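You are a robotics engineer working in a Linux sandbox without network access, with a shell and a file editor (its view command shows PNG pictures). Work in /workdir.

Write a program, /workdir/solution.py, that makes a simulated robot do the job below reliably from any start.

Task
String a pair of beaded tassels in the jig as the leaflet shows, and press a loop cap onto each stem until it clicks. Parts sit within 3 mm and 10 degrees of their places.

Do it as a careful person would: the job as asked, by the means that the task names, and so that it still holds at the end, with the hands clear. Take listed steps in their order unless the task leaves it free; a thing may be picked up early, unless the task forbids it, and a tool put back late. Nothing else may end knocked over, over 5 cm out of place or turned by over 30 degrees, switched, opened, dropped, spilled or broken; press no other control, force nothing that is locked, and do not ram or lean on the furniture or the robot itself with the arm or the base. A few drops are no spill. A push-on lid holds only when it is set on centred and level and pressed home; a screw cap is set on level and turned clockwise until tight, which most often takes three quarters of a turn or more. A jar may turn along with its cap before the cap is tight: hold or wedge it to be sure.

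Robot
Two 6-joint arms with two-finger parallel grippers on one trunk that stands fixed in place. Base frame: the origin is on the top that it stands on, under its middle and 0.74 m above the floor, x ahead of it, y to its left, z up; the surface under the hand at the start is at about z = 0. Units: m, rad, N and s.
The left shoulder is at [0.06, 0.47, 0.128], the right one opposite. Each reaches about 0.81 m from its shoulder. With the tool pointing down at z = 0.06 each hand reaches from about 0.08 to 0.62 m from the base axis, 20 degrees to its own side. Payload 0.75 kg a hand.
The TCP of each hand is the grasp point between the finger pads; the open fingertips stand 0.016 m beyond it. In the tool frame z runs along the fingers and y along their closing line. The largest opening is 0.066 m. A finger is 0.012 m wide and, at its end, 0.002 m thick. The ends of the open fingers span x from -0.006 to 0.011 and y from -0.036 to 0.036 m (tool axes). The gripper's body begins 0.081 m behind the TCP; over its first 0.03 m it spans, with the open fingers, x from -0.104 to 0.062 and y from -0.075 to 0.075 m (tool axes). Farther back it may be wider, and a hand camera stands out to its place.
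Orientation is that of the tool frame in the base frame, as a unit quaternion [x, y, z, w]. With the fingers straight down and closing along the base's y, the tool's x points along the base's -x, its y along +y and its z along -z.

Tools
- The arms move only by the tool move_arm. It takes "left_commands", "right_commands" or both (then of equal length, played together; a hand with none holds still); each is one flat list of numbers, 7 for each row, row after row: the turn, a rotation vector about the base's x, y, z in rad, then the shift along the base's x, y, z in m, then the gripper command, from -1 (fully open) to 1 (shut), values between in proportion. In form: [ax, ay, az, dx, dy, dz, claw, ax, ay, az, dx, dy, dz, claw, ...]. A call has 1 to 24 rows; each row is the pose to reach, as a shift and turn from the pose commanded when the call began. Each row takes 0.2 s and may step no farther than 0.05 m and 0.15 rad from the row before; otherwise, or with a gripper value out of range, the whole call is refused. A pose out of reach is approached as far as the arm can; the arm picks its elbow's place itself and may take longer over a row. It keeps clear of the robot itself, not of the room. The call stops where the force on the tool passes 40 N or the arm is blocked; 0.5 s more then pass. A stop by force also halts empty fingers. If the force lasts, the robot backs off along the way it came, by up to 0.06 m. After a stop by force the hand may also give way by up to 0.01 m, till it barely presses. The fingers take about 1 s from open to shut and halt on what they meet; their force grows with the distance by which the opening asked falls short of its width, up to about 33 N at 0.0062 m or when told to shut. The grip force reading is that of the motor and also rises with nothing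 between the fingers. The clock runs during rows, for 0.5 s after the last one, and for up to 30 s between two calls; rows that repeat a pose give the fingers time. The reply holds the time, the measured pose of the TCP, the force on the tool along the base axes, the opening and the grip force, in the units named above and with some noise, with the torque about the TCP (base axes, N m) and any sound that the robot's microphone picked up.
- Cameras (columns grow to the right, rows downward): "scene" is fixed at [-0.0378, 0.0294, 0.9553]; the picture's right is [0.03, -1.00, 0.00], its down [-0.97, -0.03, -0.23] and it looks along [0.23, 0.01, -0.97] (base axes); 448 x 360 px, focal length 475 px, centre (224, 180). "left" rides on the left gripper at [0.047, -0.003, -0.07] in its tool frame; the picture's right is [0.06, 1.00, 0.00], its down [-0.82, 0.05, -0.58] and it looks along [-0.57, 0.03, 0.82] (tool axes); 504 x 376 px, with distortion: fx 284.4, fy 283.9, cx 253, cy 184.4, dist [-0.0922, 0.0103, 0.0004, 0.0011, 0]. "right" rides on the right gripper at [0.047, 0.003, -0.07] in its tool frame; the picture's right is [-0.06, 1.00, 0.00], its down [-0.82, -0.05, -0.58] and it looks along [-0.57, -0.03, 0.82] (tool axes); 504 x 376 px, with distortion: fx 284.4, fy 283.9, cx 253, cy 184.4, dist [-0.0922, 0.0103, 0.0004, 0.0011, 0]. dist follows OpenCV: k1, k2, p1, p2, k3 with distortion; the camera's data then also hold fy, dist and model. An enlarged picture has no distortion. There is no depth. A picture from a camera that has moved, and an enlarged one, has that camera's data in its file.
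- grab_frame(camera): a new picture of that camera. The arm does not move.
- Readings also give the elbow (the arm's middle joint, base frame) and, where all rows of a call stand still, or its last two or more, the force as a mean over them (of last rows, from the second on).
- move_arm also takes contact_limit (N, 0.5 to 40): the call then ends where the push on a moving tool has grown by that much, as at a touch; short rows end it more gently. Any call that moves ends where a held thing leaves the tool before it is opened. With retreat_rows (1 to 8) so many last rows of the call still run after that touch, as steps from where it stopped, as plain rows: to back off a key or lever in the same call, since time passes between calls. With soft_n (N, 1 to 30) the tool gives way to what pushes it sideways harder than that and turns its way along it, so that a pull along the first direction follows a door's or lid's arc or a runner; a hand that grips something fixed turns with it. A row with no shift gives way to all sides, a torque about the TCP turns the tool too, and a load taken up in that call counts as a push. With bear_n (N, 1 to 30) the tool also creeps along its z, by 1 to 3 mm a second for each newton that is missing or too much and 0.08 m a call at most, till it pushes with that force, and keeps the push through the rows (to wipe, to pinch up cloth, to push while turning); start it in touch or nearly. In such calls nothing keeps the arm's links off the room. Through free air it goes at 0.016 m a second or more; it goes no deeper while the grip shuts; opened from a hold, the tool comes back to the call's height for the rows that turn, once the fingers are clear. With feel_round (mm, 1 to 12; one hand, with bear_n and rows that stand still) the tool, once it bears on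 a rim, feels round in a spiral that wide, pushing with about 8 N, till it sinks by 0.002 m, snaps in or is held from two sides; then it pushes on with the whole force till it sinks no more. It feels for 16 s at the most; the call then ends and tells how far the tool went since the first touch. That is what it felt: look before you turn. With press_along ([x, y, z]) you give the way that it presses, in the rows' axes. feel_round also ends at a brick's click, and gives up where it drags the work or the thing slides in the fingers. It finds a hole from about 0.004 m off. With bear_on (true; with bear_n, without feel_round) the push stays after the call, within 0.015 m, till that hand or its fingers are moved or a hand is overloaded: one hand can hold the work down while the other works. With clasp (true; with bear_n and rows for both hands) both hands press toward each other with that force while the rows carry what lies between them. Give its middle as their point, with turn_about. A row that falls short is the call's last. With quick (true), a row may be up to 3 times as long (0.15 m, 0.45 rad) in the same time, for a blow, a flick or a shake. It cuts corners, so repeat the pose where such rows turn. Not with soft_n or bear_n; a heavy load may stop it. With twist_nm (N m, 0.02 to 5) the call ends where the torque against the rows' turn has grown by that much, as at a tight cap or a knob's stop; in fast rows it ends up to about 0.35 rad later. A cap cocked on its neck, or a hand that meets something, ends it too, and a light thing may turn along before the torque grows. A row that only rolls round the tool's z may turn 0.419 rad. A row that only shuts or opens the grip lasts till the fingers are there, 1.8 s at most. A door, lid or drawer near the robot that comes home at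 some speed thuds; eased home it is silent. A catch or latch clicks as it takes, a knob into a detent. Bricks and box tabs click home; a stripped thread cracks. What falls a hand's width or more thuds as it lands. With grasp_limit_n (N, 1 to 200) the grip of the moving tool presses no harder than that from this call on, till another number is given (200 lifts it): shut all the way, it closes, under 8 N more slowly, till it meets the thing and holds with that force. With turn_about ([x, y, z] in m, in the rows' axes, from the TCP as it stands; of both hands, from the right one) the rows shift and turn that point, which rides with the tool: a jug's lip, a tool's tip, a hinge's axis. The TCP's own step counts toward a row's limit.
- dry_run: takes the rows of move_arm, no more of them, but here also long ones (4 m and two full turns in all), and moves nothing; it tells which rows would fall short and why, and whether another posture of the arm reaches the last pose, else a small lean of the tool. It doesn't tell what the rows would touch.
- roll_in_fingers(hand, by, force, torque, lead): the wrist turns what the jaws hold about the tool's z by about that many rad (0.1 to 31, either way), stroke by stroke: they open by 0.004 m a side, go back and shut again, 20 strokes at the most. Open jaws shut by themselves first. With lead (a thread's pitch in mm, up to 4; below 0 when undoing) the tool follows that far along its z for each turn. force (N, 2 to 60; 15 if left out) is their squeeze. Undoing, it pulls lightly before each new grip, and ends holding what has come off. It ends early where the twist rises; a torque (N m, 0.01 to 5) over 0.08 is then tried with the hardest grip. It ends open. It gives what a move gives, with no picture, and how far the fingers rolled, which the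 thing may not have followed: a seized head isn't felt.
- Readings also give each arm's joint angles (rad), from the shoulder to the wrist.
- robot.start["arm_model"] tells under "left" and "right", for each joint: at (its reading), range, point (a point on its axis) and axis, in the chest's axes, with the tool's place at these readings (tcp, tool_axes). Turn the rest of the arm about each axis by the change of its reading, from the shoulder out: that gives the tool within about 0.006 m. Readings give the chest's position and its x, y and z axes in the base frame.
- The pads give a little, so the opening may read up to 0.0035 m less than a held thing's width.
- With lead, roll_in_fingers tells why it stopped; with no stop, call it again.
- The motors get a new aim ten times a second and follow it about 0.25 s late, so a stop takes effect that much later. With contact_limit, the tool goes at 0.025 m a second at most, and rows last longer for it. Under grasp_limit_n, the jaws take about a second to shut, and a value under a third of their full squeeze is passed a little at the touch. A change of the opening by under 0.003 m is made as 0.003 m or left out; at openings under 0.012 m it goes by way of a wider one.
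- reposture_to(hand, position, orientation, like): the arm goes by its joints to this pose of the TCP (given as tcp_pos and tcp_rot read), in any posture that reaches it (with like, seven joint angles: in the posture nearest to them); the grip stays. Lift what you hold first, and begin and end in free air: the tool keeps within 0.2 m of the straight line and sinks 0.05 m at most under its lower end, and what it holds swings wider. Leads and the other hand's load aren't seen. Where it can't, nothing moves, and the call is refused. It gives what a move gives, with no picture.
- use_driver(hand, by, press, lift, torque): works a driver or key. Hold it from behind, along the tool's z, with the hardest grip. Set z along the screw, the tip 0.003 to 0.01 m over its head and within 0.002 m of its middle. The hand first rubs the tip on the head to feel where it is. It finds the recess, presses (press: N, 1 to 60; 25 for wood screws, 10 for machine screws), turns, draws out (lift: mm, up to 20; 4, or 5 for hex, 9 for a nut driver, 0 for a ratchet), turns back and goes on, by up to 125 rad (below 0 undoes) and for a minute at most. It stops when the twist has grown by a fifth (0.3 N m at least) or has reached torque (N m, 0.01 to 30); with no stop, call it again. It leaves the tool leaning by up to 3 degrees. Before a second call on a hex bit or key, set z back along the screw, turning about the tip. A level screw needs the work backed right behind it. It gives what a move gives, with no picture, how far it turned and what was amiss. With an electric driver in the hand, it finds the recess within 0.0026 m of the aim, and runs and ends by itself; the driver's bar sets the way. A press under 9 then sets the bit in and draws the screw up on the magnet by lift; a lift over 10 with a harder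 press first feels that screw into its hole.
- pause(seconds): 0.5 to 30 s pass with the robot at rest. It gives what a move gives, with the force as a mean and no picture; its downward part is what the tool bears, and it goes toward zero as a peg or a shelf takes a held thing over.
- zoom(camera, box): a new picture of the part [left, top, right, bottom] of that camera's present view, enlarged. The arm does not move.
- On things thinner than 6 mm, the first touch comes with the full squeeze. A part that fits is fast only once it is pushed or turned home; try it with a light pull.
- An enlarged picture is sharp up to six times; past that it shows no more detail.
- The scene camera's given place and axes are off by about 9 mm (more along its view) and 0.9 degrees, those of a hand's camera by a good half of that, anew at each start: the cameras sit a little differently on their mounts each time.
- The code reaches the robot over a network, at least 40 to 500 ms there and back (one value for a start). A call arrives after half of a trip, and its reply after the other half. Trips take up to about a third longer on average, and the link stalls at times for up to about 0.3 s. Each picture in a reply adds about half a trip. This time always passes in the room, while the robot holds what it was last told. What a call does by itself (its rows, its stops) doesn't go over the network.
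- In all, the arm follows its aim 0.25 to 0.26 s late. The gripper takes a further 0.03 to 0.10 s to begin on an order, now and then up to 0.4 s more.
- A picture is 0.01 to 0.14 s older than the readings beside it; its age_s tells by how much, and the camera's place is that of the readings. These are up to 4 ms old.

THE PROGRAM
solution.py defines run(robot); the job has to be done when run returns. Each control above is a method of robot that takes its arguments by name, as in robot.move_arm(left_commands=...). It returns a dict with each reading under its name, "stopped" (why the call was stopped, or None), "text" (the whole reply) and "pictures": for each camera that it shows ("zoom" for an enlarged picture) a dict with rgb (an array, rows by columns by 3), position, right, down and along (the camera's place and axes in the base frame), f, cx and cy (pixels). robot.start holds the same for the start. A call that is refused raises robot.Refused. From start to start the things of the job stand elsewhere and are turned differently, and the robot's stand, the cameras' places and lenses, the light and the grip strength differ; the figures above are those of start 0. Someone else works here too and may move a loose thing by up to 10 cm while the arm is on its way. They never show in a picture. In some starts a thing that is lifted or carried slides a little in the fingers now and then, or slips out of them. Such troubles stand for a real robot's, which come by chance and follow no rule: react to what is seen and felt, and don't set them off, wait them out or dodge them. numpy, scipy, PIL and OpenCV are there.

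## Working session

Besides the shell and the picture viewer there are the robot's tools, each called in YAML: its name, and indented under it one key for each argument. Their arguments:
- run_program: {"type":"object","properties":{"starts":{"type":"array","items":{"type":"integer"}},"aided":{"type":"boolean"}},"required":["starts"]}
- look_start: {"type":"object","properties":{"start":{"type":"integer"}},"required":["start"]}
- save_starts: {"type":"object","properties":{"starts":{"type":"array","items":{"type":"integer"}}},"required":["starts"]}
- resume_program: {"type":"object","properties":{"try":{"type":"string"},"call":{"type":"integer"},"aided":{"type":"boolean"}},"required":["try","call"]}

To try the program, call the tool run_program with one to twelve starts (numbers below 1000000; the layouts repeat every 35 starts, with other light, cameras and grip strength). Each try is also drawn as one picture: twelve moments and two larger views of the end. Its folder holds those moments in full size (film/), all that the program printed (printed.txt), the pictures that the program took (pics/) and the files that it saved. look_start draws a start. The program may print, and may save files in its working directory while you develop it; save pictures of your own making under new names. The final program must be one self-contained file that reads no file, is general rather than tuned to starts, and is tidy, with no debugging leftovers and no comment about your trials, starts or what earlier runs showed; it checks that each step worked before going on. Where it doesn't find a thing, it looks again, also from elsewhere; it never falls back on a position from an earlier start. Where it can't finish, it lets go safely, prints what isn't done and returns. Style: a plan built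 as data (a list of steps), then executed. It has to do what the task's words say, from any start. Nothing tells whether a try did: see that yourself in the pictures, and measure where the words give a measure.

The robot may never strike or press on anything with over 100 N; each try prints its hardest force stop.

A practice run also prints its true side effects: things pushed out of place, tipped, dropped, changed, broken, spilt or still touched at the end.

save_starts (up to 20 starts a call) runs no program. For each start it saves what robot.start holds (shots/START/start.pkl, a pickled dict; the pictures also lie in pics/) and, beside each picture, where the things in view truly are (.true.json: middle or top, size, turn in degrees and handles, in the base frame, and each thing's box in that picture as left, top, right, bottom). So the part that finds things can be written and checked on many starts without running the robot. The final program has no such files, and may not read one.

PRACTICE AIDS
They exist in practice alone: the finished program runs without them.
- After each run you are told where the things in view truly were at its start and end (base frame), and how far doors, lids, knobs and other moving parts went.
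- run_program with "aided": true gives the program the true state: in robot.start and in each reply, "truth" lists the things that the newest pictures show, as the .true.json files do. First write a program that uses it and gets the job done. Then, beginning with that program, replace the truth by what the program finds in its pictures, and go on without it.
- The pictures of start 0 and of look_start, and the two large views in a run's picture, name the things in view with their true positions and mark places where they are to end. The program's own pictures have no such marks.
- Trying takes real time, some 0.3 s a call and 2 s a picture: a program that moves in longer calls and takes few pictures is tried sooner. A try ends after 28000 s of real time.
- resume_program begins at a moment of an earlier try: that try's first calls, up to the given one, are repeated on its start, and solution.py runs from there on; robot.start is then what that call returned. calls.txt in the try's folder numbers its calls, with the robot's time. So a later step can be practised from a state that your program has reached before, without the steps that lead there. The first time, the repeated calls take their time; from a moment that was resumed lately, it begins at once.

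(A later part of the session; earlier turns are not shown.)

View /workdir/tmp/m.png

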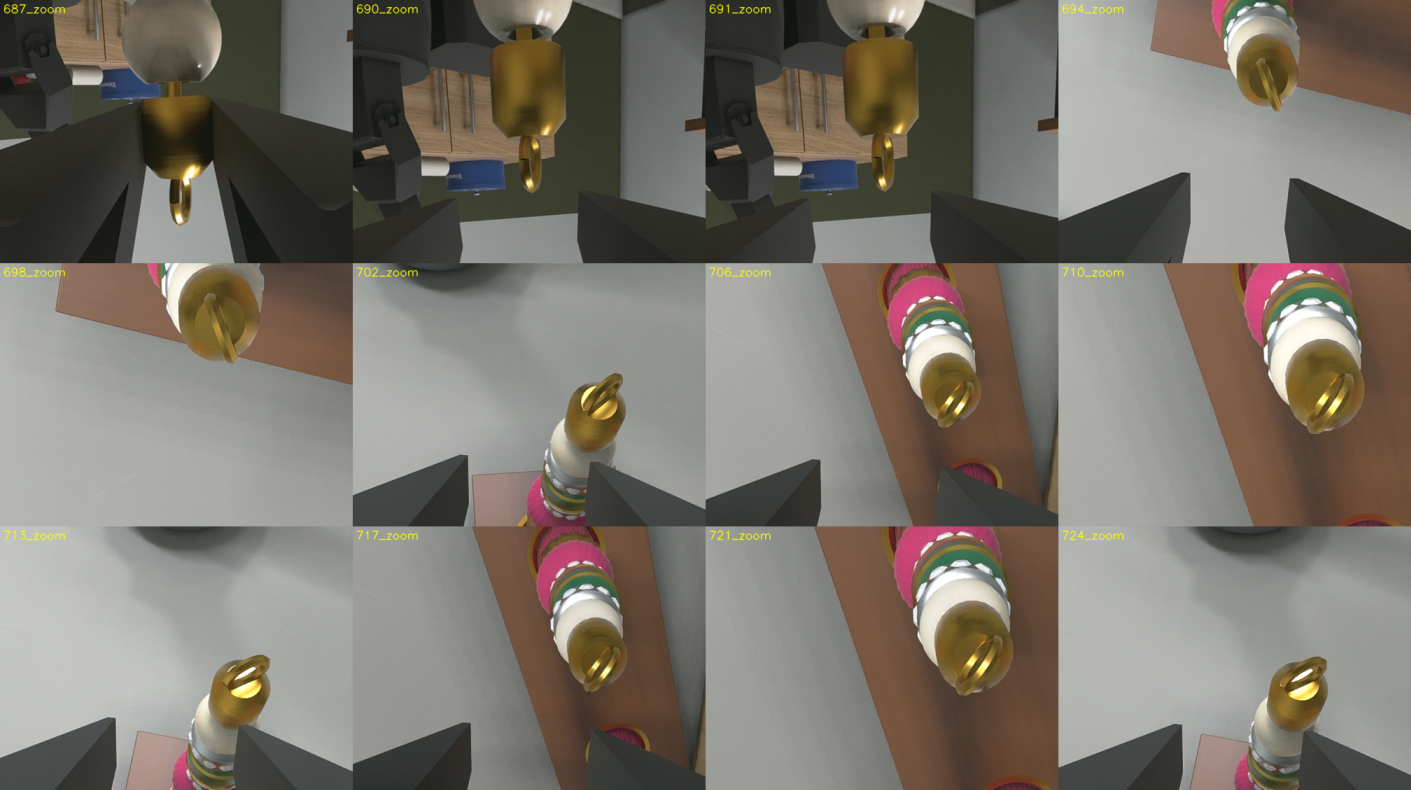

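```bash
cd /workdir; cat src/e_room.py; sed -n 1,130p src/c_cal.py
```

```text
# ---------------------------------------------------------------- keeping clear

def finger_spheres():
    rows = []
    for back in (1, 5, 11, 19, 30, 46, 66, 82):
        radius = min(0.75 + 0.21 * back, 14)
        rows += [(x, radius, 15.8 - back, radius + 0.08 * back)
                 for x in np.linspace(-1 - 0.41 * back + radius, 8.7 + 0.3 * back - radius, 3)]
    return np.array(rows) * MM


# Spheres (x, y, z, radius) that cover the hand in the tool's axes, each with a margin.
FINGER_SPHERES = finger_spheres()
BODY_SPHERES = np.array([(x, y, -90, 22) for x in (-10, 10) for y in (-62, -32, 0, 32, 62)]
                        + [(53, 0, -86, 24), (36, 0, -104, 28), (-70, 0, -118, 34), (-102, 0, -118, 36)]
                        + [(0, 0, z, 52) for z in (-130, -165, -200)]) * MM
# Upright cylinders (x, y, radius, top): the robot's mast, its shoulders, and the space that it keeps round its feet.
ROBOT_COLUMNS = [(0.01, 0, 0.06, 1.0), (0.06, 0.47, 0.092, 0.2), (0.06, -0.47, 0.092, 0.2),
                 (0.06, 0.47, 0.116, 0.08), (0.06, -0.47, 0.116, 0.08)]
CLUTTER_HEIGHT = 40 * MM


def hand_spheres(opening):
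    fingers = [(FINGER_SPHERES + [0, opening / 2, 0, 0]) * [1, side, 1, 1] for side in (-1, 1)]
    return np.vstack([*fingers, BODY_SPHERES])


class Obstacles:
    """What an arm has to keep clear of at one moment."""

    def __init__(self, room, arm, columns):
        self.room, self.kinematics, self.snags = room, arm.kinematics, arm.snags
        self.boxes, self.columns = room.boxes(), np.array(columns, np.float32)

    def distance(self, points):
        x, y, z = np.moveaxis(points.astype(np.float32)[..., None], -2, 0)
        aside = np.hypot(x - self.columns[:, 0], y - self.columns[:, 1]) - self.columns[:, 2]
        above = z - self.columns[:, 3]
        least = (np.hypot(np.maximum(aside, 0), np.maximum(above, 0)) + np.minimum(np.maximum(aside, above), 0)).min(-1)
        clutter = np.hypot(self.room.overview.at(self.room.clutter, points), np.maximum(z[..., 0] - CLUTTER_HEIGHT, 0))
        return np.min([least, clutter, z[..., 0]] + [box_distance(box, points) for box in self.boxes], 0)

    def clearance(self, q, spheres):
        """For each posture, the least gap round the hand's spheres and the forearm; none near a snag."""
        chain = self.kinematics.chain(q)
        hand = chain.tcp[:, None] + spheres[:, :3] @ chain.tool.transpose(0, 2, 1)
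        forearm = np.linspace(chain.wrist, chain.elbow, 6, axis=1)[:, 1:]
        gaps = self.distance(np.concatenate([hand, forearm], 1)) - np.r_[spheres[:, 3], [0.055] * 5]
        return np.min([gaps.min(1)] + [0.06 * (norm(q - snag) - 0.3) for snag in self.snags], 0)

    def strain(self, q):
        """A cost that grows near the ends of the joints' useful ranges, and is endless beyond them."""
        lowest = np.maximum(self.kinematics.limits[:, 0] + 0.08, [-2, -9, 0.62, -9, 0.25, -9])
        spare = np.minimum(q - lowest, np.minimum(self.kinematics.limits[:, 1] - 0.06, [2, 9, 9, 9, 9, 9]) - q)
        return np.where(spare.min(-1) > 0, np.sum((0.12 / (np.abs(spare) + 0.04)) ** 2, -1), np.inf)

    def route(self, start, goal, spheres, margin=20 * MM):
        """Postures by which to reach a goal: the shortest clear way through some raised postures."""
        ends, chance = self.kinematics.chain(np.array([start, goal])), np.random.default_rng(0)
        posts = [np.array([start, goal])]
        between = start + np.linspace(0, 1, 5)[:, None] * (goal - start)
        for rise, stray in ((0.01, 0.03), (0.025, 0.08), (0.04, 0.2), (0.07, 0.2), (0.11, 0.2), (0.18, 0.2)):
            for strayed in (between, *between + stray * chance.normal(size=(4, 5, 6)) * [1, 1, 1, 1.5, 1.5, 2]):
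                chain = self.kinematics.chain(strayed)
                posts.append(self.kinematics.posture(chain.tcp + UP * rise, chain.tool))
        posts = np.vstack(posts)
        gaps = self.clearance(posts, spheres)

        def is_clear(q, gap):
            away = norm(self.kinematics.chain(q).tcp[:, None] - ends.tcp)
            return gap > np.minimum(margin, (gaps[:2] - MM + margin * away / 0.12).min(1))

        posts = posts[(np.arange(len(posts)) < 2) | np.isfinite(self.strain(posts)) & is_clear(posts, gaps)]
        tcp = self.kinematics.chain(posts).tcp
        lengths = np.hypot(norm(tcp[:, None] - tcp), 0.25 * norm(posts[:, None] - posts)) + 0.01
        checked = set()
        while True:
            before, path = dijkstra(lengths, indices=1, return_predecessors=True)[1], [0]
            while path[-1] > 1 or len(path) == 1:
                path.append(before[path[-1]])
            if path[-1] < 0:
                if margin > 4 * MM:
                    return self.route(start, goal, spheres, margin / 2)
                raise Trouble("there is no clear way")
            for a, b in set(zip(path, path[1:])) - checked:
                q = np.linspace(posts[a], posts[b], 2 + int(lengths[a, b] / 0.008))
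                checked.add((a, b))
                if not is_clear(q, self.clearance(q, spheres)).all():
                    lengths[a, b] = lengths[b, a] = np.inf
                    break
            else:
                return list(posts[path[1:]])


# ---------------------------------------------------------------- calibration

def picture_features(view):
    grey = cv2.cvtColor(view.rgb, cv2.COLOR_RGB2GRAY)
    sift = cv2.SIFT_create(700, contrastThreshold=0.015, enable_precise_upscale=True)
    keys, codes = sift.detectAndCompute(grey, view.free(5 * MM))
    if len(keys) < 2:
        return np.zeros((0, 2)), np.zeros((0, 128), np.float32)
    return np.array([key.pt for key in keys]), np.sqrt(codes / codes.sum(1, keepdims=True))


def matched_features(views):
    """Rows of: first view, its feature, second view, its feature. Also each view's features."""
    features = [picture_features(view) for view in views]
    matches = []
    for i, j in itertools.combinations(range(len(views)), 2):
        likeness = features[i][1] @ features[j][1].T
        if min(likeness.shape) < 2:
            continue
        best, top = likeness.argmax(1), np.partition(likeness, -2, axis=1)
        mutual = likeness.argmax(0)[best] == np.arange(len(best))
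        matches += [(i, k, j, best[k])
                    for k in np.flatnonzero(mutual & (1 - top[:, -1] < 0.6 * (1 - top[:, -2])))]
    return np.array(matches), [spots for spots, _ in features]


def feature_tracks(matches, spots):
    """Joins matches into tracks; gives the track, the view and the pixel of each sighting."""
    group = {}
    for i, a, j, b in matches:
        joined = group.get((i, a), {(i, a)}) | group.get((j, b), {(j, b)})
        if len({view for view, _ in joined}) == len(joined):
            group.update(dict.fromkeys(joined, joined))
    tracks = {id(members): members for members in group.values()}.values()
    rows = np.array([(n, i, *spots[i][k]) for n, track in enumerate(tracks) for i, k in track])
    return rows[:, 0].astype(int), rows[:, 1].astype(int), rows[:, 2:]


def sum_by(index, values, count):
    total = np.zeros((count,) + values.shape[1:])
    np.add.at(total, index, values)
    return total


def find_fingertips(views):
    """Rows of a view, a fingertip in the tool's axes and its pixel, from views of one camera."""
    grey = np.percentile([view.rgb.mean(2) for view in views], 85, axis=0).astype(np.float32)
    view, found = views[0], []
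    for side in (-1, 1):
        tip = finger_points(FINGER[0], side, view.opening)
        left, top = np.round(view.pixels(view.tcp + view.tool @ tip)).astype(int) - 45
        around = grey[top:top + 90, left:left + 90]
        rows, columns = np.nonzero(around < np.percentile(around, [2, 90]).mean())
        corner = np.argmin(rows + 0.6 * side * columns)
        guess = np.float32([[[left + columns[corner], top + rows[corner]]]])
        found.append((view, tip, cv2.cornerSubPix(grey, guess, (7, 7), (-1, -1), (3, 30, 0.01))[0, 0]))
    return found


def adjust(arms, views, track, seen_in, pixel, tolerance, fingertips):
    """One step of bundle adjustment over the errors of both arms.

    Returns the points and the misfit of each sighting in pixels, both before the step."""
    count, size = track.max() + 1, len(ERROR_SPREAD)
    members = [np.flatnonzero(seen_in == i) for i in range(len(views))]
    rays, origins = np.zeros((len(track), 3)), np.zeros((len(track), 3))
    for view, rows in zip(views, members):
        rays[rows], origins[rows] = view.rays(pixel[rows]), view.position
    off = np.eye(3) - rays[:, :, None] * rays[:, None, :]
    points = np.linalg.solve(sum_by(track, off, count) + 1e-9 * np.eye(3),
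                             sum_by(track, off @ origins[..., None], count))[..., 0]
    misfit, by_point = np.zeros((len(track), 2)), np.zeros((len(track), 2, 3))
    by_error = np.zeros((len(track), 2, 2 * size))
    for view, rows in zip(views, members):
        seen = points[track[rows]]
        ahead = (view.depth(seen) > 0.1) & (view.depth(seen) < 1.0)
        misfit[rows] = np.where(ahead[:, None], view.pixels(seen) - pixel[rows], 1e3)
        by_point[rows] = view.shift_rates(seen) * ahead[:, None, None]
        twists = view.kinematics.camera_twists(view.q)
        motion = np.cross(twists[:, :3], (seen - view.position)[:, None]) + twists[:, 3:]
        first = arms.index(view.kinematics) * size
        by_error[rows, :, first:first + size] = -by_point[rows] @ motion.transpose(0, 2, 1)
    worst = np.zeros(count)
    np.maximum.at(worst, track, norm(misfit))
    weight = (1 / (1 + (worst[track] / tolerance) ** 2) / max(0.5, tolerance / 2))[:, None, None]
    by_point, by_error = by_point * weight, by_error * weight
    weighted, transposed = misfit[..., None] * weight, by_point.transpose(0, 2, 1)
    loose = np.linalg.inv(sum_by(track, transposed @ by_point, count) + np.eye(3))
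    by_error -= by_point @ (loose @ sum_by(track, transposed @ by_error, count))[track]
    rows, values = [by_error.reshape(-1, 2 * size)], [weighted.ravel()]
    for n, arm in enumerate(arms):
        block = np.eye(2 * size)[n * size:(n + 1) * size]
        rows.append(block / ERROR_SPREAD[:, None])
        values.append(arm.errors / ERROR_SPREAD)
    for view, in_tool, found in fingertips:
        tip = (view.tcp + view.tool @ in_tool)[None]
        twists = view.kinematics.camera_twists(view.q)[12:18]
        motion = np.cross(twists[:, :3], tip - view.position) + twists[:, 3:]
        first = arms.index(view.kinematics) * size + 12
        rows.append(np.zeros((2, 2 * size)))
        rows[-1][:, first:first + 6] = -3 * view.shift_rates(tip)[0] @ motion.T
        values.append(3 * (view.pixels(tip)[0] - found))
    rows, values = np.vstack(rows), np.concatenate(values)
    step = np.linalg.solve(rows.T @ rows, -rows.T @ values)
    for n, arm in enumerate(arms):
        arm.errors += step[n * size:(n + 1) * size]
    for view in views:
        view.place()
    return points, norm(misfit)


def calibrate(arms, views):
    """Finds the errors of the arms' readings from features that several views share.

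    Returns the features' places and how many sightings of each arm agree with the result."""
    fingertips = [tip for arm in arms for tip in find_fingertips([v for v in views if v.kinematics is arm])]
    matches, spots = matched_features(views)
    track, seen_in = np.repeat(np.arange(len(matches)), 2), matches[:, [0, 2]].ravel()
    pixel = np.array([spots[i][k] for i, k in matches.reshape(-1, 2)])
    for tolerance in (20, 12, 8, 5, 3, 2, 1.5, 1):
        _, misfit = adjust(arms, views, track, seen_in, pixel, tolerance, fingertips)
    track, seen_in, pixel = feature_tracks(matches[misfit.reshape(-1, 2).max(1) < 1.5], spots)
    for tolerance in (2, 1, 0.8, 0.8, 0.8):
        points, misfit = adjust(arms, views, track, seen_in, pixel, tolerance, fingertips)
    good = misfit < 1
    agreeing = [sum(good[seen_in == i].sum() for i, view in enumerate(views) if view.kinematics is arm)
                for arm in arms]
    return points[np.bincount(track, good) >= 3], agreeing
```

```bash
cd /workdir; cat src/b_kin.py; cat src/f_grasp.py
```

```text
# ---------------------------------------------------------------- arm model

JOINTS = [0, 1, 3, 4, 5, 6]
# Errors of an arm's readings: joint zeros, base turn and shift, camera turn and shift.
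ERROR_SPREAD = np.repeat([0.01, 0.04, 0.008, 0.005, 0.007, 0.004], 3)
Chain = namedtuple("Chain", "tcp tool elbow wrist axes")


class Kinematics:
    """One arm: where its motors say it is, and where that truly is."""

    def __init__(self, start, hand):
        model = start["arm_model"][hand]
        points = np.array(model["point"])[JOINTS] + start["chest position"]
        tcp = np.add(model["tcp"], start["chest position"])
        tool = Rotation.from_matrix(np.array(model["tool_axes"]).T).as_matrix()
        self.limits = np.array(model["range"])[JOINTS]
        self.shoulder = points[1]
        forward, bone = unit(np.cross(model["axis"][1], UP)), points[2] - points[1]
        self.upper_arm = np.array([bone @ forward, 0, bone[2]]) @ about(1, model["at"][1])
        self.forearm, self.hand = norm(points[4] - points[2]), norm(tcp - points[4])
        position, axes = camera_pose(start["pictures"][hand])
        self.mount = (position - tcp) @ tool, tool.T @ axes
        self.errors = np.zeros(len(ERROR_SPREAD))

    def read_chain(self, q):
        """The arm as its motors tell it, for one posture or a stack of them."""
        links = [about(2, -q[..., 0])]
        for i, (axis, sense) in enumerate([(1, 1), (1, 1), (2, -1), (1, 1), (2, -1)], 1):
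            links.append(links[-1] @ about(axis, sense * q[..., i]))
        elbow = self.shoulder + links[1] @ self.upper_arm
        wrist = elbow + links[2][..., 2] * self.forearm
        axes = [-links[0][..., 2], links[1][..., 1], links[2][..., 1],
                -links[3][..., 2], links[4][..., 1], -links[5][..., 2]]
        return Chain(wrist + links[5][..., 2] * self.hand, links[5], elbow, wrist, np.stack(axes, -2))

    def read_posture(self, tcp, tool):
        """Inverse of read_chain, with the elbow up; out of reach, the arm is stretched."""
        x, y, z = np.moveaxis(tcp - tool[..., 2] * self.hand - self.shoulder, -1, 0)
        out, upper = np.hypot(x, y), norm(self.upper_arm)
        crook = np.arctan2(self.upper_arm[0], self.upper_arm[2])
        cosine = (out ** 2 + z ** 2 - upper ** 2 - self.forearm ** 2) / (2 * upper * self.forearm)
        bend = np.arccos(np.clip(cosine, -1, 1))
        rise = np.arctan2(out, z) - np.arctan2(self.forearm * np.sin(bend), upper + self.forearm * np.cos(bend))
        m = about(1, -rise - bend) @ about(2, -np.arctan2(y, x)) @ tool
        return np.stack([-np.arctan2(y, x), rise - crook, bend + crook,
                         -np.arctan2(m[..., 1, 2], m[..., 0, 2]), np.arccos(np.clip(m[..., 2, 2], -1, 1)),
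                         -np.arctan2(m[..., 2, 1], -m[..., 2, 0])], -1)

    def base(self):
        lean = turn(self.errors[6:9])
        return lean, self.shoulder + self.errors[9:12] - lean @ self.shoulder

    def chain(self, q):
        """The arm as it truly is."""
        (lean, shift), read = self.base(), self.read_chain(q + self.errors[:6])
        tcp, elbow, wrist = (point @ lean.T + shift for point in (read.tcp, read.elbow, read.wrist))
        return Chain(tcp, lean @ read.tool, elbow, wrist, read.axes @ lean.T)

    def posture(self, tcp, tool):
        """Joint readings that truly put the tool at a pose."""
        lean, shift = self.base()
        return self.read_posture((tcp - shift) @ lean, lean.T @ tool) - self.errors[:6]

    def carry(self, rotation, shift):
        """Expresses the arm in another frame."""
        lean = rotation @ self.base()[0]
        self.errors[9:12] = rotation @ (self.shoulder + self.errors[9:12]) + shift - self.shoulder
        self.errors[6:9] = turn_of(lean)

    def camera_in_tool(self):
        return self.mount[0] + self.errors[15:18], turn(self.errors[12:15]) @ self.mount[1]

    def camera_twists(self, q):
        """Turn and shift of the camera for a unit of each error."""
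        chain, none, each = self.chain(q), np.zeros((3, 3)), np.eye(3)
        position = chain.tcp + chain.tool @ self.camera_in_tool()[0]
        pivots = np.array([self.shoulder] * 2 + [chain.elbow] + [chain.wrist] * 3)
        return np.vstack([np.c_[chain.axes, np.cross(chain.axes, position - pivots)],
                          np.c_[each, np.cross(each, position - self.shoulder)], np.c_[none, each],
                          np.c_[chain.tool.T, none], np.c_[none, chain.tool.T]])


# ---------------------------------------------------------------- pictures

# Corners of a finger in the tool's axes, y counted outward from half the opening; the tip first.
FINGER = np.array([(8.7, 0, 15.3), (-1, 0, 16), (8.7, 1.7, 15.3), (-1, 1.7, 16), (-29, 6, -50), (22, 5, -40),
                   (-26, 26, -42), (19, 23, -32), (30, 6, -50), (30, 28, -50), (-29, 28, -55)]) * MM


def finger_points(corners, side, opening):
    return (corners + Y * opening / 2) * [1, side, 1]


def camera_pose(picture):
    axes = np.c_[picture["right"], picture["down"], picture["along"]]
    return np.array(picture["position"], float), Rotation.from_matrix(axes).as_matrix()


def sample(image, pixels):
    """Bilinear values at rows of pixels; zero outside."""
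    return cv2.remap(image, pixels.astype(np.float32), None, cv2.INTER_LINEAR)


class View:
    """A picture of a hand's camera, free of distortion, with the camera's true pose."""

    def __init__(self, picture, kinematics, opening):
        self.kinematics, self.opening = kinematics, opening
        self.rgb, self.f = np.ascontiguousarray(picture["rgb"]), float(picture["f"])
        self.centre = np.array([picture["cx"], picture["cy"]]) - 0.5
        if picture.get("dist") is not None:
            lens = self.lens()
            lens[1, 1] = picture.get("fy", self.f)
            maps = cv2.initUndistortRectifyMap(lens, np.array(picture["dist"], float), None, self.lens(),
                                               self.rgb.shape[1::-1], cv2.CV_32FC1)
            self.rgb = cv2.remap(self.rgb, *maps, cv2.INTER_CUBIC, borderMode=cv2.BORDER_REPLICATE)
        position, axes = camera_pose(picture)
        tool = axes @ kinematics.mount[1].T
        self.q = kinematics.read_posture(position - tool @ kinematics.mount[0], tool)
        self.place()

    def place(self):
        self.tcp, self.tool = self.kinematics.chain(self.q)[:2]
        position, axes = self.kinematics.camera_in_tool()
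        self.position, self.axes = self.tcp + self.tool @ position, self.tool @ axes

    def in_tool(self):
        """The same view with the tool's axes as its frame."""
        view = copy.copy(self)
        view.tcp, view.tool = np.zeros(3), np.eye(3)
        view.position, view.axes = self.kinematics.camera_in_tool()
        return view

    def lens(self):
        return np.array([[self.f, 0, self.centre[0]], [0, self.f, self.centre[1]], [0, 0, 1]])

    def depth(self, points):
        return (points - self.position) @ self.axes[:, 2]

    def pixels(self, points):
        local = (points - self.position) @ self.axes
        return self.centre + self.f * local[..., :2] / np.maximum(local[..., 2:], MM)

    def rays(self, pixels):
        flat = (np.asarray(pixels, float) - self.centre) / self.f
        return unit(np.concatenate([flat, np.ones_like(flat[..., :1])], -1) @ self.axes.T)

    def shift_rates(self, points):
        """Pixels that each point moves for a unit of shift along x, y and z."""
        local = (points - self.position) @ self.axes
        rates = self.axes.T[:2] - local[:, :2, None] / local[:, 2:, None] * self.axes[:, 2]
        return rates * self.f / local[:, 2:, None]

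    def free(self, margin):
        """1 where no finger hides the picture."""
        mask = np.ones(self.rgb.shape[:2], np.uint8)
        for side in (-1, 1):
            corners = self.pixels(self.tcp + finger_points(FINGER, side, self.opening) @ self.tool.T)
            hull = cv2.convexHull(np.round(corners).astype(np.int32))
            cv2.fillConvexPoly(mask, hull, 0)
            cv2.polylines(mask, [hull], True, 0, 1 + int(2 * margin * self.f / 0.09))
        return mask

    def shows(self, points, margin=2 * MM):
        return sample(self.free(margin), self.pixels(np.reshape(points, (1, -1, 3))))[0] > 0


# ---------------------------------------------------------------- choosing grasps

YAWS = np.arange(-180, 180, 15) * DEG
# The tool's pitch against a part's axis.
PITCHES = np.arange(-180, 180, 5) * DEG
# The tool's pitches at which its body stays off the table.
LEANS = np.array([-54, 40]) * DEG
# Where a part may lie between the pads (tool x, y, z), with a cost for being near their ends.
PAD_SPOTS = np.array([(4, 0, 8), (4, 0, 10.5), (4, 0, 12.5), (2, 0, 13), (6, 0, 12.5), (4, 0, 14.2)]) * MM
PAD_COSTS = np.array([0, 0.3, 1, 2, 2, 5])
# Ever less careful ways to go round a part: the gap beside it, the least clearance and a cost.
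ALLOWANCES = [(5.5 * MM, 0.5 * MM, 0), (3 * MM, 0.5 * MM, 2), (2.5 * MM, -MM, 8), (2 * MM, -3.5 * MM, 22)]
APPROACH, TASSEL_APPROACH = 32 * MM, 72 * MM
Grasp = namedtuple("Grasp", "tool way jaws held cost")


def within(outer, inner):
    """A pose that is given in another's axes, in the axes of the base."""
    return Pose(outer.position + (outer.axes @ inner.position[..., None])[..., 0], outer.axes @ inner.axes)


def inverse(pose):
    axes = np.swapaxes(pose.axes, -1, -2)
    return Pose(-(axes @ pose.position[..., None])[..., 0], axes)


def shifted(pose, shift):
    return Pose(pose.position + shift, pose.axes)


def rolled(pose, pivot, twist):
    return Pose(pivot + (pose.position - pivot) @ turn(twist).T, turn(twist) @ pose.axes)


def pick_row(poses, index):
    return Pose(poses.position[index], poses.axes[index])


def cheapest(poses, costs, lack):
    if not np.isfinite(costs).any():
        raise Trouble(f"there is {lack}")
    return pick_row(poses, costs.argmin())


def holds(kind, pitch, spot=PAD_SPOTS[2]):
    """A part's pose in the tool's axes when gripped at a pitch and at a spot of the pads."""
    axes = np.swapaxes(tool_axes(0 * pitch, pitch), -1, -2)
    return Pose(spot - axes[..., 2] * kind.hold, axes)


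def load_spheres(kind, held):
    if kind.shape is TASSEL:
        along, radii = np.array([[-19, 0, 23, 54], [16, 14, 14, 8]]) * MM
    else:
        along, radii = np.zeros(1), np.array([kind.shape.extent])
    return np.c_[held.position + along[:, None] * held.axes[:, 2], radii]


def is_hidden(kind, held):
    """A tassel that hangs far off the tool's axis is behind the fingers or out of the picture."""
    return (angle_between(held.axes[..., 2], -UP) > 18 * DEG) & (kind.shape is TASSEL)


def overhang(kind, held):
    """How far the fingertips reach below a held part's lower face."""
    tips = FINGER[:2] - held.position[..., None, :]
    return -(tips @ held.axes[..., 2:])[..., 0].min(-1) - kind.foot


def pose_costs(obstacles, stations, opening, least):
    """For tool poses that go through some stations: a cost that grows with strain and narrow gaps."""
    postures = [obstacles.kinematics.posture(*station) for station in stations]
    costs = np.max([obstacles.strain(q) for q in postures], 0)
    costs[(np.abs(np.diff(postures, axis=0)) > 1).any((0, 2))] = np.inf
    gaps = np.full(len(costs), np.inf)
    for q in postures:
        alive = np.isfinite(costs) & (gaps > least)
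        gaps[alive] = np.minimum(gaps[alive], obstacles.clearance(q[alive], hand_spheres(opening)))
    return np.where(gaps > least, costs + (2.5 * MM / (np.abs(gaps - least) + 1.2 * MM)) ** 2, np.inf)


def deliveries(obstacles, kind, held, places, yaws=YAWS):
    """For each hold and each yaw: the cost of leading the part upright through some places."""
    hold, yaw = grid(np.arange(len(held.position)), np.arange(len(yaws))).T
    stations = [within(Pose(place, about(2, yaws[yaw])), inverse(pick_row(held, hold))) for place in places]
    return pose_costs(obstacles, stations, kind.width + 6 * MM, 0).reshape(-1, len(yaws))


def upright_frames(part):
    """Axes of a part with each end that may be the upper one along z, and y level."""
    ups = part.pose.axes[:, 2] * np.array([[1], [-1]])[:1 + part.kind.two_ended]
    ups = ups[ups @ part.underside < 0.5]
    return about(2, np.arctan2(ups[:, 1], ups[:, 0])) @ about(1, np.arccos(np.clip(ups[:, 2], -1, 1)))


def best_grasp(obstacles, part, pitch_costs, near=None):
    """The cheapest grasp of a part, given what each pitch costs later on; None if there is none."""
    kind, frames = part.kind, upright_frames(part)
    end, yaw, pitch, spot = grid(*map(np.arange, map(len, (frames, YAWS, PITCHES, PAD_SPOTS)))).T
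    held = holds(kind, PITCHES[pitch], PAD_SPOTS[spot])
    tool = within(Pose(part.pose.position, frames[end] @ about(2, YAWS[yaw])), inverse(held))
    costs = pitch_costs[pitch] + PAD_COSTS[spot] + (angle_between(tool.axes[:, :, 2], -UP) / 0.6) ** 2
    costs += (tool.axes[:, 2, 1] / 0.2) ** 2 + (tool.axes[:, :, 1] @ part.prising() / (4 * DEG)) ** 2
    if near is not None:
        costs += np.minimum(np.sum(np.square(tool.axes - near), (1, 2)) / 0.2, 2.5)
    usable = np.isfinite(costs) & (tool.axes[:, 2, 2] < -0.6) & (np.abs(tool.axes[:, 2, 1]) < 0.55)
    if kind.shape is CAP:
        usable &= overhang(kind, held) < 0.5 * MM
    rows = np.flatnonzero(usable)
    tool, held, costs = pick_row(tool, rows), pick_row(held, rows), costs[rows]
    way = unit(UP - tool.axes[:, :, 1] * tool.axes[:, 2:, 1]) * (TASSEL_APPROACH if kind.shape is TASSEL else APPROACH)
    stations, options = [shifted(tool, way * share) for share in (0, 0.35, 1)], []
    if part.prising().any():
        stations.append(shifted(rolled(tool, part.pose.position, part.prising()), UP * 7 * MM))
    for gap, least, penalty in ALLOWANCES:
        jaws = max(kind.width, 10 * MM) + 2 * gap
        total = costs + penalty + pose_costs(obstacles, stations, jaws, least)
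        if np.isfinite(total).any():
            i = total.argmin()
            options.append(Grasp(pick_row(tool, i), way[i], jaws, pick_row(held, i), total[i]))
            if total[i] < costs.min() + 3 + 3 * penalty:
                break
    return min(options, key=lambda grasp: grasp.cost, default=None)


def pitch_costs(obstacles, kind, places):
    """What each pitch costs when the part is led through some places."""
    costs = deliveries(obstacles, kind, holds(kind, PITCHES), [places[0] + UP * 12 * MM, places[1]]).min(1)
    best, leeway = (3 * DEG, 10 * DEG) if kind.shape is TASSEL else (8 * DEG, 40 * DEG)
    costs[np.abs(PITCHES) > 112 * DEG] = np.inf
    return costs + ((PITCHES - best) / leeway) ** 2 + 20 * is_hidden(kind, holds(kind, PITCHES))


def viewpoint(arm, obstacles, point, shunned=None):
    """A clear pose from which the camera looks down on a point, not too near a shunned place."""
    yaw, pitch, back = grid(YAWS, np.arange(-30, 61, 15) * DEG, [45 * MM, 75 * MM, 120 * MM]).T
    axes = tool_axes(yaw, pitch)
    tools = Pose(point - axes[:, :, 2] * back[:, None] - axes[:, :, 0] * 10 * MM, axes)
    cameras = within(tools, Pose(*arm.kinematics.camera_in_tool())).position
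    costs = pose_costs(obstacles, [tools], arm.jaws, 5 * MM) + back / 0.05
    costs += ((angle_between(cameras - point, UP) - 24 * DEG) / (12 * DEG)) ** 2
    costs += 0.3 * np.sum(np.square(arm.kinematics.posture(*tools) - arm.q), 1)
    if shunned is not None:
        costs += 20 * (angle_between(cameras - point, shunned - point) < 25 * DEG)
    return cheapest(tools, costs, "no place to look from")


def lookout(arm, obstacles, hover, target, size, shunned):
    """A pose near the hover from which the camera sees a target past the load, not along some shunned sights."""
    kind, held = arm.load
    offsets = grid(np.arange(-70, 71, 10), np.arange(-70, 71, 10), [-25, -10, 5, 20]) * MM
    postures = arm.kinematics.posture(hover.position + offsets, np.broadcast_to(hover.axes, (len(offsets), 3, 3)))
    view = arm.sight(arm.kinematics.posture(*hover))
    sights, load = target - offsets - view.position, within(hover, held).position - view.position
    spots = (target - offsets)[:, None] + size * np.array([0 * X, X, -X, Y, -Y])
    costs = ~view.shows(spots).reshape(-1, 5) @ [200.0, 25, 25, 25, 25]
    beside = (angle_between(sights, load) - (kind.shape.radius + 3 * MM) / norm(load)) * norm(sights)
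    costs += 80 * np.clip(1 - beside / size, 0, 1.5) ** 2
    costs += obstacles.strain(postures) + (norm(offsets) / 0.04) ** 2 + 8 * (offsets[:, 2] < 0)
    costs += np.minimum(((angle_between(sights, -UP) - 24 * DEG) / (10 * DEG)) ** 2, 10)
    costs += (np.maximum(angle_between(sights, view.axes[:, 2]) - 28 * DEG, 0) / (4 * DEG)) ** 2
    gaps = obstacles.clearance(postures, arm.spheres())
    costs += 500 * (gaps < np.where(offsets[:, 2] < 0, 10 * MM, 3 * MM))
    costs += 200 * np.clip(1 - gaps / (16 * MM), 0, 1) ** 2
    for sight in shunned:
        costs += 30 * np.exp(-angle_between(sights, sight) / (15 * DEG))
    return shifted(hover, offsets[costs.argmin()])


def resting_place(arm, obstacles, near):
    """A pose that sets the load on a free spot of the table near a point, as upright as the hand allows."""
    kind, held = arm.load
    spots = grid(np.arange(0.1, 0.43, 0.02), np.arange(-0.36, 0.37, 0.02), [0.07])
    crowding = (0.07 - obstacles.distance(spots)) / (3 * MM) + norm(spots - near) / 0.05
    rows = np.argsort(crowding)[:12]
    spot, yaw, pitch = grid(rows, YAWS, np.linspace(*LEANS, 19)).T
    spot, axes = spot.astype(int), tool_axes(yaw, pitch)
    points = np.vstack([held.position + kind.shape.points @ held.axes.T, FINGER[:2]]) - held.position
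    places = spots[spot] * [1, 1, 0] + np.outer(2.5 * MM - (axes[:, 2] @ points.T).min(1), UP)
    tools = Pose(places - axes @ held.position, axes)
    tilt = angle_between(axes @ held.axes[:, 2], UP)
    costs = crowding[spot] + pose_costs(obstacles, [tools, shifted(tools, UP * APPROACH)], kind.width + 10 * MM, 0)
    costs += (np.minimum(tilt, np.pi - tilt if kind.two_ended and kind.shape is not BALL else np.pi) / (15 * DEG)) ** 2
    return cheapest(tools, costs + 0.1 * np.sum(np.square(arm.kinematics.posture(*tools) - arm.q), 1), "no free spot")
```

```bash
cd /workdir; sed -n 1,253p src/e_stock.py; cat src/d_arm.py
```

```text
# ---------------------------------------------------------------- the room and its parts

# Poses of the left hand (x, y, z, yaw, pitch, roll) that the right hand mirrors.
READY, PARKED = (0.25, 0.22, 0.26, 0, 0, 0), (0.28, 0.48, 0.27, -30, 10, 0)
SURVEY = [(0.23, 0.14, 0.24, 70, 35, 5), (0.22, 0.36, 0.24, 60, 35, -25), (0.14, 0.22, 0.24, 20, 30, 0),
          (0.14, 0.16, 0.23, -20, -15, -10), (0.33, 0.18, 0.24, -40, -5, -5), (0.22, 0.25, 0.23, -50, -35, 0),
          (0.19, 0.36, 0.24, -60, 5, 0), (0.31, 0.35, 0.24, -80, 25, 10), (0.33, 0.22, 0.24, -100, 30, 20),
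          (0.25, 0.38, 0.24, -130, 35, 0), (0.23, 0.15, 0.24, -170, 35, 10), (0.24, 0.24, 0.24, -190, 30, 0)]
SURVEY_VARIANTS = [(0, 0, 0, 0, 0, 0), (0, 0.02, 0.015, 12, 0, 0), (0, 0.01, 0.03, -10, 5, 0)]


def mirrored(arm, place):
    x, y, z, yaw, pitch, roll = place
    return Pose(np.array([x, y * arm.side, z]), tool_axes(yaw * arm.side * DEG, pitch * DEG, roll * arm.side * DEG))


def survey(arms, variant):
    """Views of the whole table from both hands, which stay above all that stands on it."""
    def go(place):
        follow_together({arm: [arm.kinematics.posture(*mirrored(arm, place))] for arm in arms})

    views = []
    go(READY)
    for place in SURVEY:
        go(np.add(place, SURVEY_VARIANTS[variant % len(SURVEY_VARIANTS)]))
        views += [arm.look() for arm in arms]
    go(READY)
    go(PARKED)
    return views


def fit_part(kind, guesses, patches, **options):
    """The best fit from some guesses; for a loop cap, with the turn of its loop."""
    if kind.shape is not CAP:
        return best_fit(kind.shape, guesses, patches, **options)
    looped = []
    for body in (fit(CAP, guess, patches, **options) for guess in guesses):
        around = [patch(view, body.position, LOOPED_CAP.extent + 3 * MM, view.held) for view in patches]
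        looped += search(LOOPED_CAP, around, body.axes @ about(2, np.arange(0, 180, 12) * DEG), [0, 0, 0], 1)
    return best_fit(LOOPED_CAP, looped, patches, **options)


def fit_resting(kind, views, ground, count, earlier=(), reach=7 * MM):
    """A kind's best pose near a point of the ground: upright, or with its axis in one of count directions."""
    others, play, options = directions(count, 0 if kind.two_ended else -1), 15 * DEG, {}
    if kind.shape is TASSEL:
        others, play = about(2, np.arange(0, 360, 6) * DEG) @ about(1, 91 * DEG), 3 * DEG
        options = {"widths": (3, 2, 1.5, 1, 0.7, 0.5, 0.4)}
    patches, fits = [patch(view, ground + UP * kind.foot, kind.span + reach + 3 * MM) for view in views], []
    for orientations, depth, play in ((np.eye(3)[None], 0, 2 * DEG), (others, 3 * MM * (len(views) > 1), play)):
        offsets = np.outer(-(orientations[:, 2] @ kind.shape.points.T).min(1) - kind.foot, UP)
        guesses = search(kind.shape, patches, orientations, [reach, reach, depth], 2 + count // 100, offsets)
        if kind.two_ended and orientations is others:
            guesses += [*earlier, *search_rims(kind.shape, best_fit(kind.shape, guesses, patches), patches)]
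        if kind.shape is CAP and orientations is others:
            guesses += [Pose(guess.position, guess.axes @ about(0, np.pi)) for guess in guesses[:2]]
        found = fit_part(kind, guesses, patches, leeway=([4 * MM, 4 * MM, 1.5 * MM], play), **options)
        aloft = found.position[2] + (kind.shape.points @ found.axes[2]).min() - ground[2]
        fits.append(found._replace(evidence=found.evidence - 3 * max(abs(aloft) / MM - 5, 0)))
    return fits[1] if fits[1].evidence > fits[0].evidence + 3 * len(views) else fits[0]


class Part:
    """Something loose: the kinds that it may be, each with its best pose, and the close views of it."""

    def __init__(self, fits, surety):
        self.surety, self.views, self.known, self.failures = surety, [], False, 0
        # Where it lies from the nearest pin, and which way a silk ball's flat underside is known to face.
        self.off_pin, self.underside = X, 0 * X
        self.weigh(fits)

    def weigh(self, fits):
        self.fits = fits
        self.assume(max(fits, key=lambda kind: fits[kind].evidence))

    def assume(self, kind):
        self.kind, self.pose = kind, Pose(*self.fits[kind][:2])

    def doubt(self, kind):
        """A cost for taking it to be of a kind."""
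        if kind not in self.fits:
            return np.inf
        behind = max(found.score for found in self.fits.values()) - self.fits[kind].score
        return 12 * behind - 4 * np.log(self.surety) + 2 * self.failures

    def prising(self):
        """The turn that rolls a bead off a pin which is wedged in its side; zero if none is."""
        wedged = self.kind.two_ended and 5.5 * MM < norm(self.off_pin) < self.kind.width / 2 - 1.2 * MM
        return np.cross(UP, unit(self.off_pin)) * 30 * DEG * wedged

    def columns(self):
        """Upright cylinders (x, y, radius, top) that hold it."""
        if self.kind.shape is TASSEL:
            along, radii = np.array([[-19, 0, 20, *range(40, 134, 10)], [14, 13, 13] + [5] * 10]) * MM
            x, y, z = (self.pose.position + along[:, None] * self.pose.axes[:, 2]).T
            return list(zip(x, y, radii, z + radii))
        points, (x, y, z) = self.kind.shape.points @ self.pose.axes.T, self.pose.position
        columns = [(x, y, norm(points[:, :2]).max(), z + points[:, 2].max())]
        if self.kind.shape is CAP:
            x, y, z = self.pose.position + self.pose.axes[:, 2] * LOOP_HEIGHT
            columns.append((x, y, 5 * MM, z + 5 * MM))
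        return columns


HOVER = 3 * MM


class Stem:
    """A socket of the jig and what is strung in it."""

    def __init__(self, arm, socket):
        self.arm, self.strung = arm, []
        self.place(socket)

    def place(self, socket):
        self.socket, self.tip = socket, socket + UP * (TASSEL_LENGTH - SOCKET_DEPTH)

    def bare(self):
        """The length of stem above the last part."""
        return TASSEL_LENGTH - sum(kind.rise for kind in self.strung)

    def top(self):
        """Where the last part's origin rests."""
        kind = self.strung[-1]
        return self.tip + UP * (kind.foot - (CAP_DEPTH if kind.shape is CAP else self.bare() + kind.rise))

    def stations(self, kind, gap=6 * MM):
        """Where the next part's origin is just before it goes on, and where it is let go."""
        if kind.shape is TASSEL:
            return [self.socket + UP * (kind.foot + HOVER + 2 * MM), self.socket + UP * (kind.foot - SOCKET_DEPTH + MM)]
        depth = CAP_DEPTH if kind.shape is CAP else min(self.bare() - gap, 45 * MM)
        return [self.tip + UP * (kind.foot + HOVER), self.tip + UP * (kind.foot - depth)]

    def columns(self):
        x, y, z = self.tip
        columns = [(x, y, 3 * MM, z)] if self.strung else []
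        for kind, top in zip(self.strung, z - TASSEL_LENGTH + np.cumsum([kind.rise for kind in self.strung])):
            columns.append((x, y, kind.shape.radius, top + (26 * MM if kind.shape is CAP else 0)))
        return columns


class Room:
    """The table and what is on it."""

    def __init__(self, arms, views, features):
        self.arms, self.parts, self.blanks, self.surveys, self.fruitless = arms, [], [], 0, 0
        self.overview = Overview(views, 14 * MM, 1.5 * MM)
        self.jig, self.leaflet = find_jig(views), find_leaflet(features, self.overview)
        self.boards = find_boards(views)
        self.clutter = find_clutter(self.overview, self.boxes())
        sockets = self.sockets_near([arm.kinematics.shoulder for arm in arms])
        self.stems = [Stem(arm, socket) for arm, socket in zip(arms, sockets)]
        self.find_parts(views)
        self.fixtures = ROBOT_COLUMNS + [(*part.pose.position[:2], 19 * MM, PIN_TOP + MM) for part in self.parts
                                         if part.kind.shape is TASSEL]

    def update(self, views):
        """Takes in a new survey."""
        self.fruitless += 1
        with contextlib.suppress(Trouble):
            self.jig = find_jig(views)
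        self.boards = max(find_boards(views), self.boards, key=len)
        for stem, socket in zip(self.stems, self.sockets_near([stem.socket for stem in self.stems])):
            if norm(socket - stem.socket) > 4 * MM:
                stem.place(socket)
        self.find_parts(views)

    def pins(self):
        """The tops of the boards' pins."""
        pattern = grid([-1, 0, 1], [-1, 0, 1], [0]) * PIN_PITCH
        feet = np.reshape([board.position + pattern @ board.axes.T for board in self.boards], (-1, 3))
        return feet * [1, 1, 0] + UP * PIN_TOP

    def sockets(self):
        return self.jig.position * [1, 1, 0] + UP * JIG_SIZE[2] + np.outer([1, -1], self.lengthwise()) * SOCKET_OFFSET

    def sockets_near(self, points):
        """The sockets in the order that brings them nearest to two points."""
        return min([self.sockets(), self.sockets()[::-1]], key=lambda pair: sum(norm(pair - points) ** 4))

    def has_clicked(self, stem):
        return any(norm(place - stem.tip) < 45 * MM for arm in self.arms for place in arm.clicks)

    def lengthwise(self):
        return unit(self.jig.axes[:, 0] * [1, 1, 0])

    def boxes(self):
        return [self.leaflet, solid(self.jig, JIG_SIZE), *(solid(board, BOARD_SIZE) for board in self.boards)]

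    def obstacles(self, arm, without=()):
        """All but some parts or stems, with the other arm parked."""
        things = [thing for thing in self.parts + self.stems if thing not in without]
        columns = self.fixtures + [(PARKED[0], -arm.side * PARKED[1], 0.11, 0.6)]
        columns += [(x, y, 2.5 * MM, z) for x, y, z in self.pins()]
        return Obstacles(self, arm, columns + [column for thing in things for column in thing.columns()])

    def ground(self, point):
        """The point of the table, a board or the jig under another; at an edge, one between their heights."""
        around = point * [1, 1, 0] + 6 * MM * heading(np.arange(6))
        tops = [(box_distance(box, around) < 0) * (box.position[2] + box.half[2]) for box in self.boxes()[1:]]
        return np.r_[point[:2], np.max(tops, 0).mean()]

    def sightings(self, views):
        """Rows of a colour, a point where something small of that colour shows, and how clearly.

        Fainter signs count when surveys have not led to the part that is sought."""
        keenness = 1 + 0.3 * max(self.fruitless - 1, 0)
        for z, on_jig in ((11 * MM, False), (JIG_SIZE[2] + 8 * MM, True)):
            overview = Overview(views, z, 1.2 * MM)
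            cells = overview.ground
            area = (box_distance(self.boxes()[1], cells * [1, 1, 0]) < 0) == on_jig
            area &= (cells[..., 0] > 0) & (np.abs(cells[..., 1]) < 0.52)
            area &= (self.overview.at(self.clutter, cells) > 9 * MM) & (box_distance(self.leaflet, cells) > -4 * MM)
            for x, y, radius in [column[:3] for column in ROBOT_COLUMNS] + [(*s[:2], 22 * MM) for s in self.sockets()]:
                area &= norm(cells[..., :2] - [x, y]) > radius
            maps = {colour: cv2.GaussianBlur(np.float32(mask), (0, 0), 4) * 1.8
                    for colour, mask in colour_masks(overview.tint).items()}
            maps["plain"] = overview.glints() / 2
            for colour, image in maps.items():
                for cell in map(tuple, overview.peaks(image * keenness, 0.5, 14 * MM)):
                    if area[cell]:
                        yield colour, cells[cell], min(image[cell] * keenness, 1)

    def find_parts(self, views):
        parts, self.parts, self.stale = [], [], False
        self.surveys += 1
        for colour, point, clearness in self.sightings(views):
            near = best_views(views, point + 12 * MM * heading(np.arange(6)), 4)
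            if near:
                fits = {kind: fit_resting(kind, near, self.ground(point), 40)
                        for kind in KINDS.values() if kind.colour == colour}
                score = max(found.score for found in fits.values())
                parts.append(Part(fits, clearness * np.clip(score / 0.4, 0.1, 1)))
                parts[-1].failures = 3 * sum(norm((point - blank)[:2]) < 8 * MM for blank in self.blanks)
        for part in sorted(parts, key=lambda part: -part.surety):
            same = [other for other in self.parts if norm((part.pose.position - other.pose.position)[:2]) < 11 * MM]
            if same:
                same[0].fits = {**part.fits, **same[0].fits}
            elif part.surety > 0.3:
                part.off_pin = min((part.pose.position - self.pins()) * [1, 1, 0], key=norm, default=X)
                self.parts.append(part)
        DEV('stock', self)  # dev

    def likeliest(self, kind, arm):
        """The part that is best taken for a kind by an arm, or None."""
        def cost(part):
            place = part.pose.position
            astray = min(box_distance(box, place) for box in self.boxes()[1:])
            return part.doubt(kind) + (astray / 0.08) ** 2 - 2 * np.tanh(place[1] * arm.side / 0.1) - part.known

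        return min((part for part in self.parts if cost(part) < 16), key=cost, default=None)


# ---------------------------------------------------------------- arm control

WIDEST = 66 * MM
# How far each joint's aim has to lead before friction lets it follow.
FRICTION = np.array([2.5, 12, 6.5, 1.5, 3, 3]) / 1000
STIFFNESS = np.array([43, 265, 227, 10.4, 37, 10.4])
# An upward force on the hand, in N, that friction alone does not explain.
TOUCH = 8


class Arm:
    """Moves one arm by its joints and takes its camera's pictures."""

    def __init__(self, robot, hand):
        self.robot, self.hand = robot, hand
        self.side = 1 if hand == "left" else -1
        self.kinematics, self.clicks, self.snags = Kinematics(robot.start, hand), [], []
        self.read(robot.start)
        self.camera = View(robot.start["pictures"][hand], self.kinematics, self.opening)
        self.grey = table_colour(self.camera.rgb[self.camera.free(3 * MM) > 0][::37].astype(float))
        self.distortion = robot.start["pictures"][hand]["dist"][0]
        self.aim, self.sag, self.slack = self.q.copy(), np.zeros(6), np.zeros(6)
        self.jaws, self.load = WIDEST, None

    def read(self, reply):
        """Takes in the readings, and notes where the hand is if a click was heard."""
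        tool = Rotation.from_quat(reply[f"{self.hand}_tcp_rot"]).as_matrix()
        self.q = self.kinematics.read_posture(np.array(reply[f"{self.hand}_tcp_pos"]), tool)
        self.opening, self.support = reply[f"{self.hand}_opening"], reply[f"{self.hand}_contact_force"][2]
        if any(sound in str(reply.get("heard")) for sound in ("snap", "click")):
            self.clicks.append(self.pose().position)

    def pose(self):
        return Pose(*self.kinematics.chain(self.q)[:2])

    def is_holding(self):
        return self.load is not None and self.opening > max(self.load[0].width / 3, 0.6 * MM)

    def check_load(self):
        if self.load and not self.is_holding():
            raise Trouble(f"the {self.load[0].name} has left the fingers")

    def spheres(self):
        """Spheres, in the tool's axes, that cover the hand and what it holds."""
        if self.load:
            return np.vstack([hand_spheres(self.opening), load_spheres(*self.load)])
        return hand_spheres(max(self.jaws, self.opening))

    def lead(self):
        return self.sag + FRICTION * self.slack

    def rows(self, route, pace=1.0):
        """Aims, row by row, that take the arm through the route's postures despite sag and friction."""
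        posts, paces = [self.aim], []
        for here, goal in zip([self.q, *route], route):
            self.slack += (np.sign(goal - here) - self.slack) * np.minimum(np.abs(goal - here) / 0.002, 1)
            posts += [here + self.lead(), goal + self.lead()]
            paces += [1.0, pace]
        posts = np.array(posts)
        tcp, tool = self.kinematics.read_chain(np.linspace(posts[:-1], posts[1:], 7))[:2]
        shift, twist = norm(np.diff(tcp, axis=0)), norm(np.diff(tool, axis=0).reshape(6, -1, 9)) / np.sqrt(2)
        cost = np.max([shift.max(0) / 0.0078, twist.max(0) / 0.0235, np.abs(np.diff(posts, axis=0)).max(1) / 0.22], 0)
        cost = np.r_[0, np.cumsum(cost / paces + 1e-6)]
        count = int(np.ceil(cost[-1] + 0.5))
        marks = cost[-1] * np.minimum(np.arange(1, count + 2) / (count - 0.5), 1)
        return list(np.array([np.interp(marks, cost, joint) for joint in posts.T]).T)

    def commands(self, rows):
        start, chain = self.kinematics.read_chain(self.aim), self.kinematics.read_chain(np.array(rows))
        claw = np.full(len(rows), np.clip(1 - 2 * self.jaws / WIDEST, -1, 1))
        return np.c_[turn_of(chain.tool @ start.tool.T), chain.tcp - start.tcp, claw].ravel().tolist()

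    def line(self, goal):
        """Postures along the straight way from the present pose to another."""
        here = self.pose()
        shift, twist = goal.position - here.position, turn_of(goal.axes @ here.axes.T)
        count = 1 + int(max(norm(shift) / 0.012, norm(twist) / 0.1))
        shares = np.arange(1, count + 1)[:, None] / count
        return list(self.kinematics.posture(here.position + shares * shift, turn(shares * twist) @ here.axes))

    def follow(self, route, pace=1.0):
        """Goes through free air."""
        follow_together({self: route}, pace)

    def lift(self, height, pace=0.5):
        """Goes straight up, as far as the arm can."""
        with contextlib.suppress(Halt):
            self.follow(self.line(shifted(self.pose(), UP * height)), pace)

    def glide(self, goal, pace):
        """Goes straight to a pose, perhaps in touch with something; returns why it was halted, or None."""
        return play({self: self.rows(self.line(goal), pace)})

    def settle(self, goal, point, tolerance, pace=0.25, tries=5):
        """Goes straight to a pose and mends it till a point of the tool is near enough to its place."""
        for _ in range(tries):
            self.follow(self.line(goal), pace)
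            if norm(self.miss(goal, point) / tolerance) < 1 or self.support > 1.5 * TOUCH:
                break

    def miss(self, goal, point):
        here = self.pose()
        return here.position - goal.position + (here.axes - goal.axes) @ point

    def push(self, goal, point, force):
        """Bears with a force on something that holds a point of the tool at its place in a pose."""
        q = self.kinematics.posture(*goal)
        chain = self.kinematics.chain(q)
        pivots = np.array([self.kinematics.shoulder] * 2 + [chain.elbow] + [chain.wrist] * 3)
        give = np.cross(chain.axes, goal.position + goal.axes @ point - pivots) @ force / STIFFNESS
        aim = q + self.sag + give + FRICTION * np.tanh(give / 0.004)
        return play({self: list(np.linspace(self.aim, aim, 3)[1:])})

    def set_jaws(self, width, **options):
        self.jaws = width
        play({self: [self.aim]}, **options)

    def sight(self, q):
        """The view that the camera would have in a posture."""
        view = copy.copy(self.camera)
        view.q, view.opening = q, self.opening
        view.place()
        return view

    def look(self):
        return View(self.robot.grab_frame(camera=self.hand)["pictures"][self.hand], self.kinematics, self.opening)

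    def zoom(self, point, radius):
        """An enlarged view of a point's surroundings."""
        view, size = self.sight(self.q), np.array(self.camera.rgb.shape[1::-1])
        off = np.clip(view.pixels(point), 0, size) - view.centre
        middle = view.centre + off * (1 + self.distortion * np.sum(np.square(off / view.f)))
        span = size * np.clip(2 * radius * view.f / max(view.depth(point), MM) / size[1], 1 / 6, 0.9)
        corner = np.clip(middle - span / 2, 0, size - span)
        reply = self.robot.zoom(camera=self.hand, box=[int(v) for v in (*corner, *(corner + span))])
        return View(reply["pictures"]["zoom"], self.kinematics, self.opening)


def play(rows, **options):
    """Plays rows of aims on one arm or both; returns why they were halted, or None."""
    count = max(map(len, rows.values()))
    rows = {arm: own + [own[-1]] * (count - len(own)) for arm, own in rows.items()}
    for first in range(0, count, 24):
        batch = {arm: own[first:first + 24] for arm, own in rows.items()}
        lists = {f"{arm.hand}_commands": arm.commands(own) for arm, own in batch.items()}
        robot = next(iter(rows)).robot
        try:
            reply = robot.move_arm(**lists, **options)
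        except robot.Refused as refusal:
            raise Trouble(f"a move was refused: {refusal}") from refusal
        halt = reply["stopped"] or next((line for line in reply["text"].splitlines() if "out of reach" in line), None)
        for arm, own in batch.items():
            arm.read(reply)
            arm.aim = arm.q if halt else own[-1]
        if halt:
            return halt
    return None


def follow_together(routes, pace=1.0):
    """Takes one arm or both through free air, and learns their sag from where they come to rest."""
    halt = play({arm: arm.rows(route, pace) for arm, route in routes.items()})
    for arm, route in routes.items():
        arm.check_load()
        if halt:
            arm.snags.append(arm.q)
        else:
            arm.sag = arm.sag + (0.6 if len(route) == 1 and pace < 0.5 else 1) * (arm.aim - arm.q - arm.lead())
    if halt:
        raise Halt(f"a move was halted ({halt})")
```

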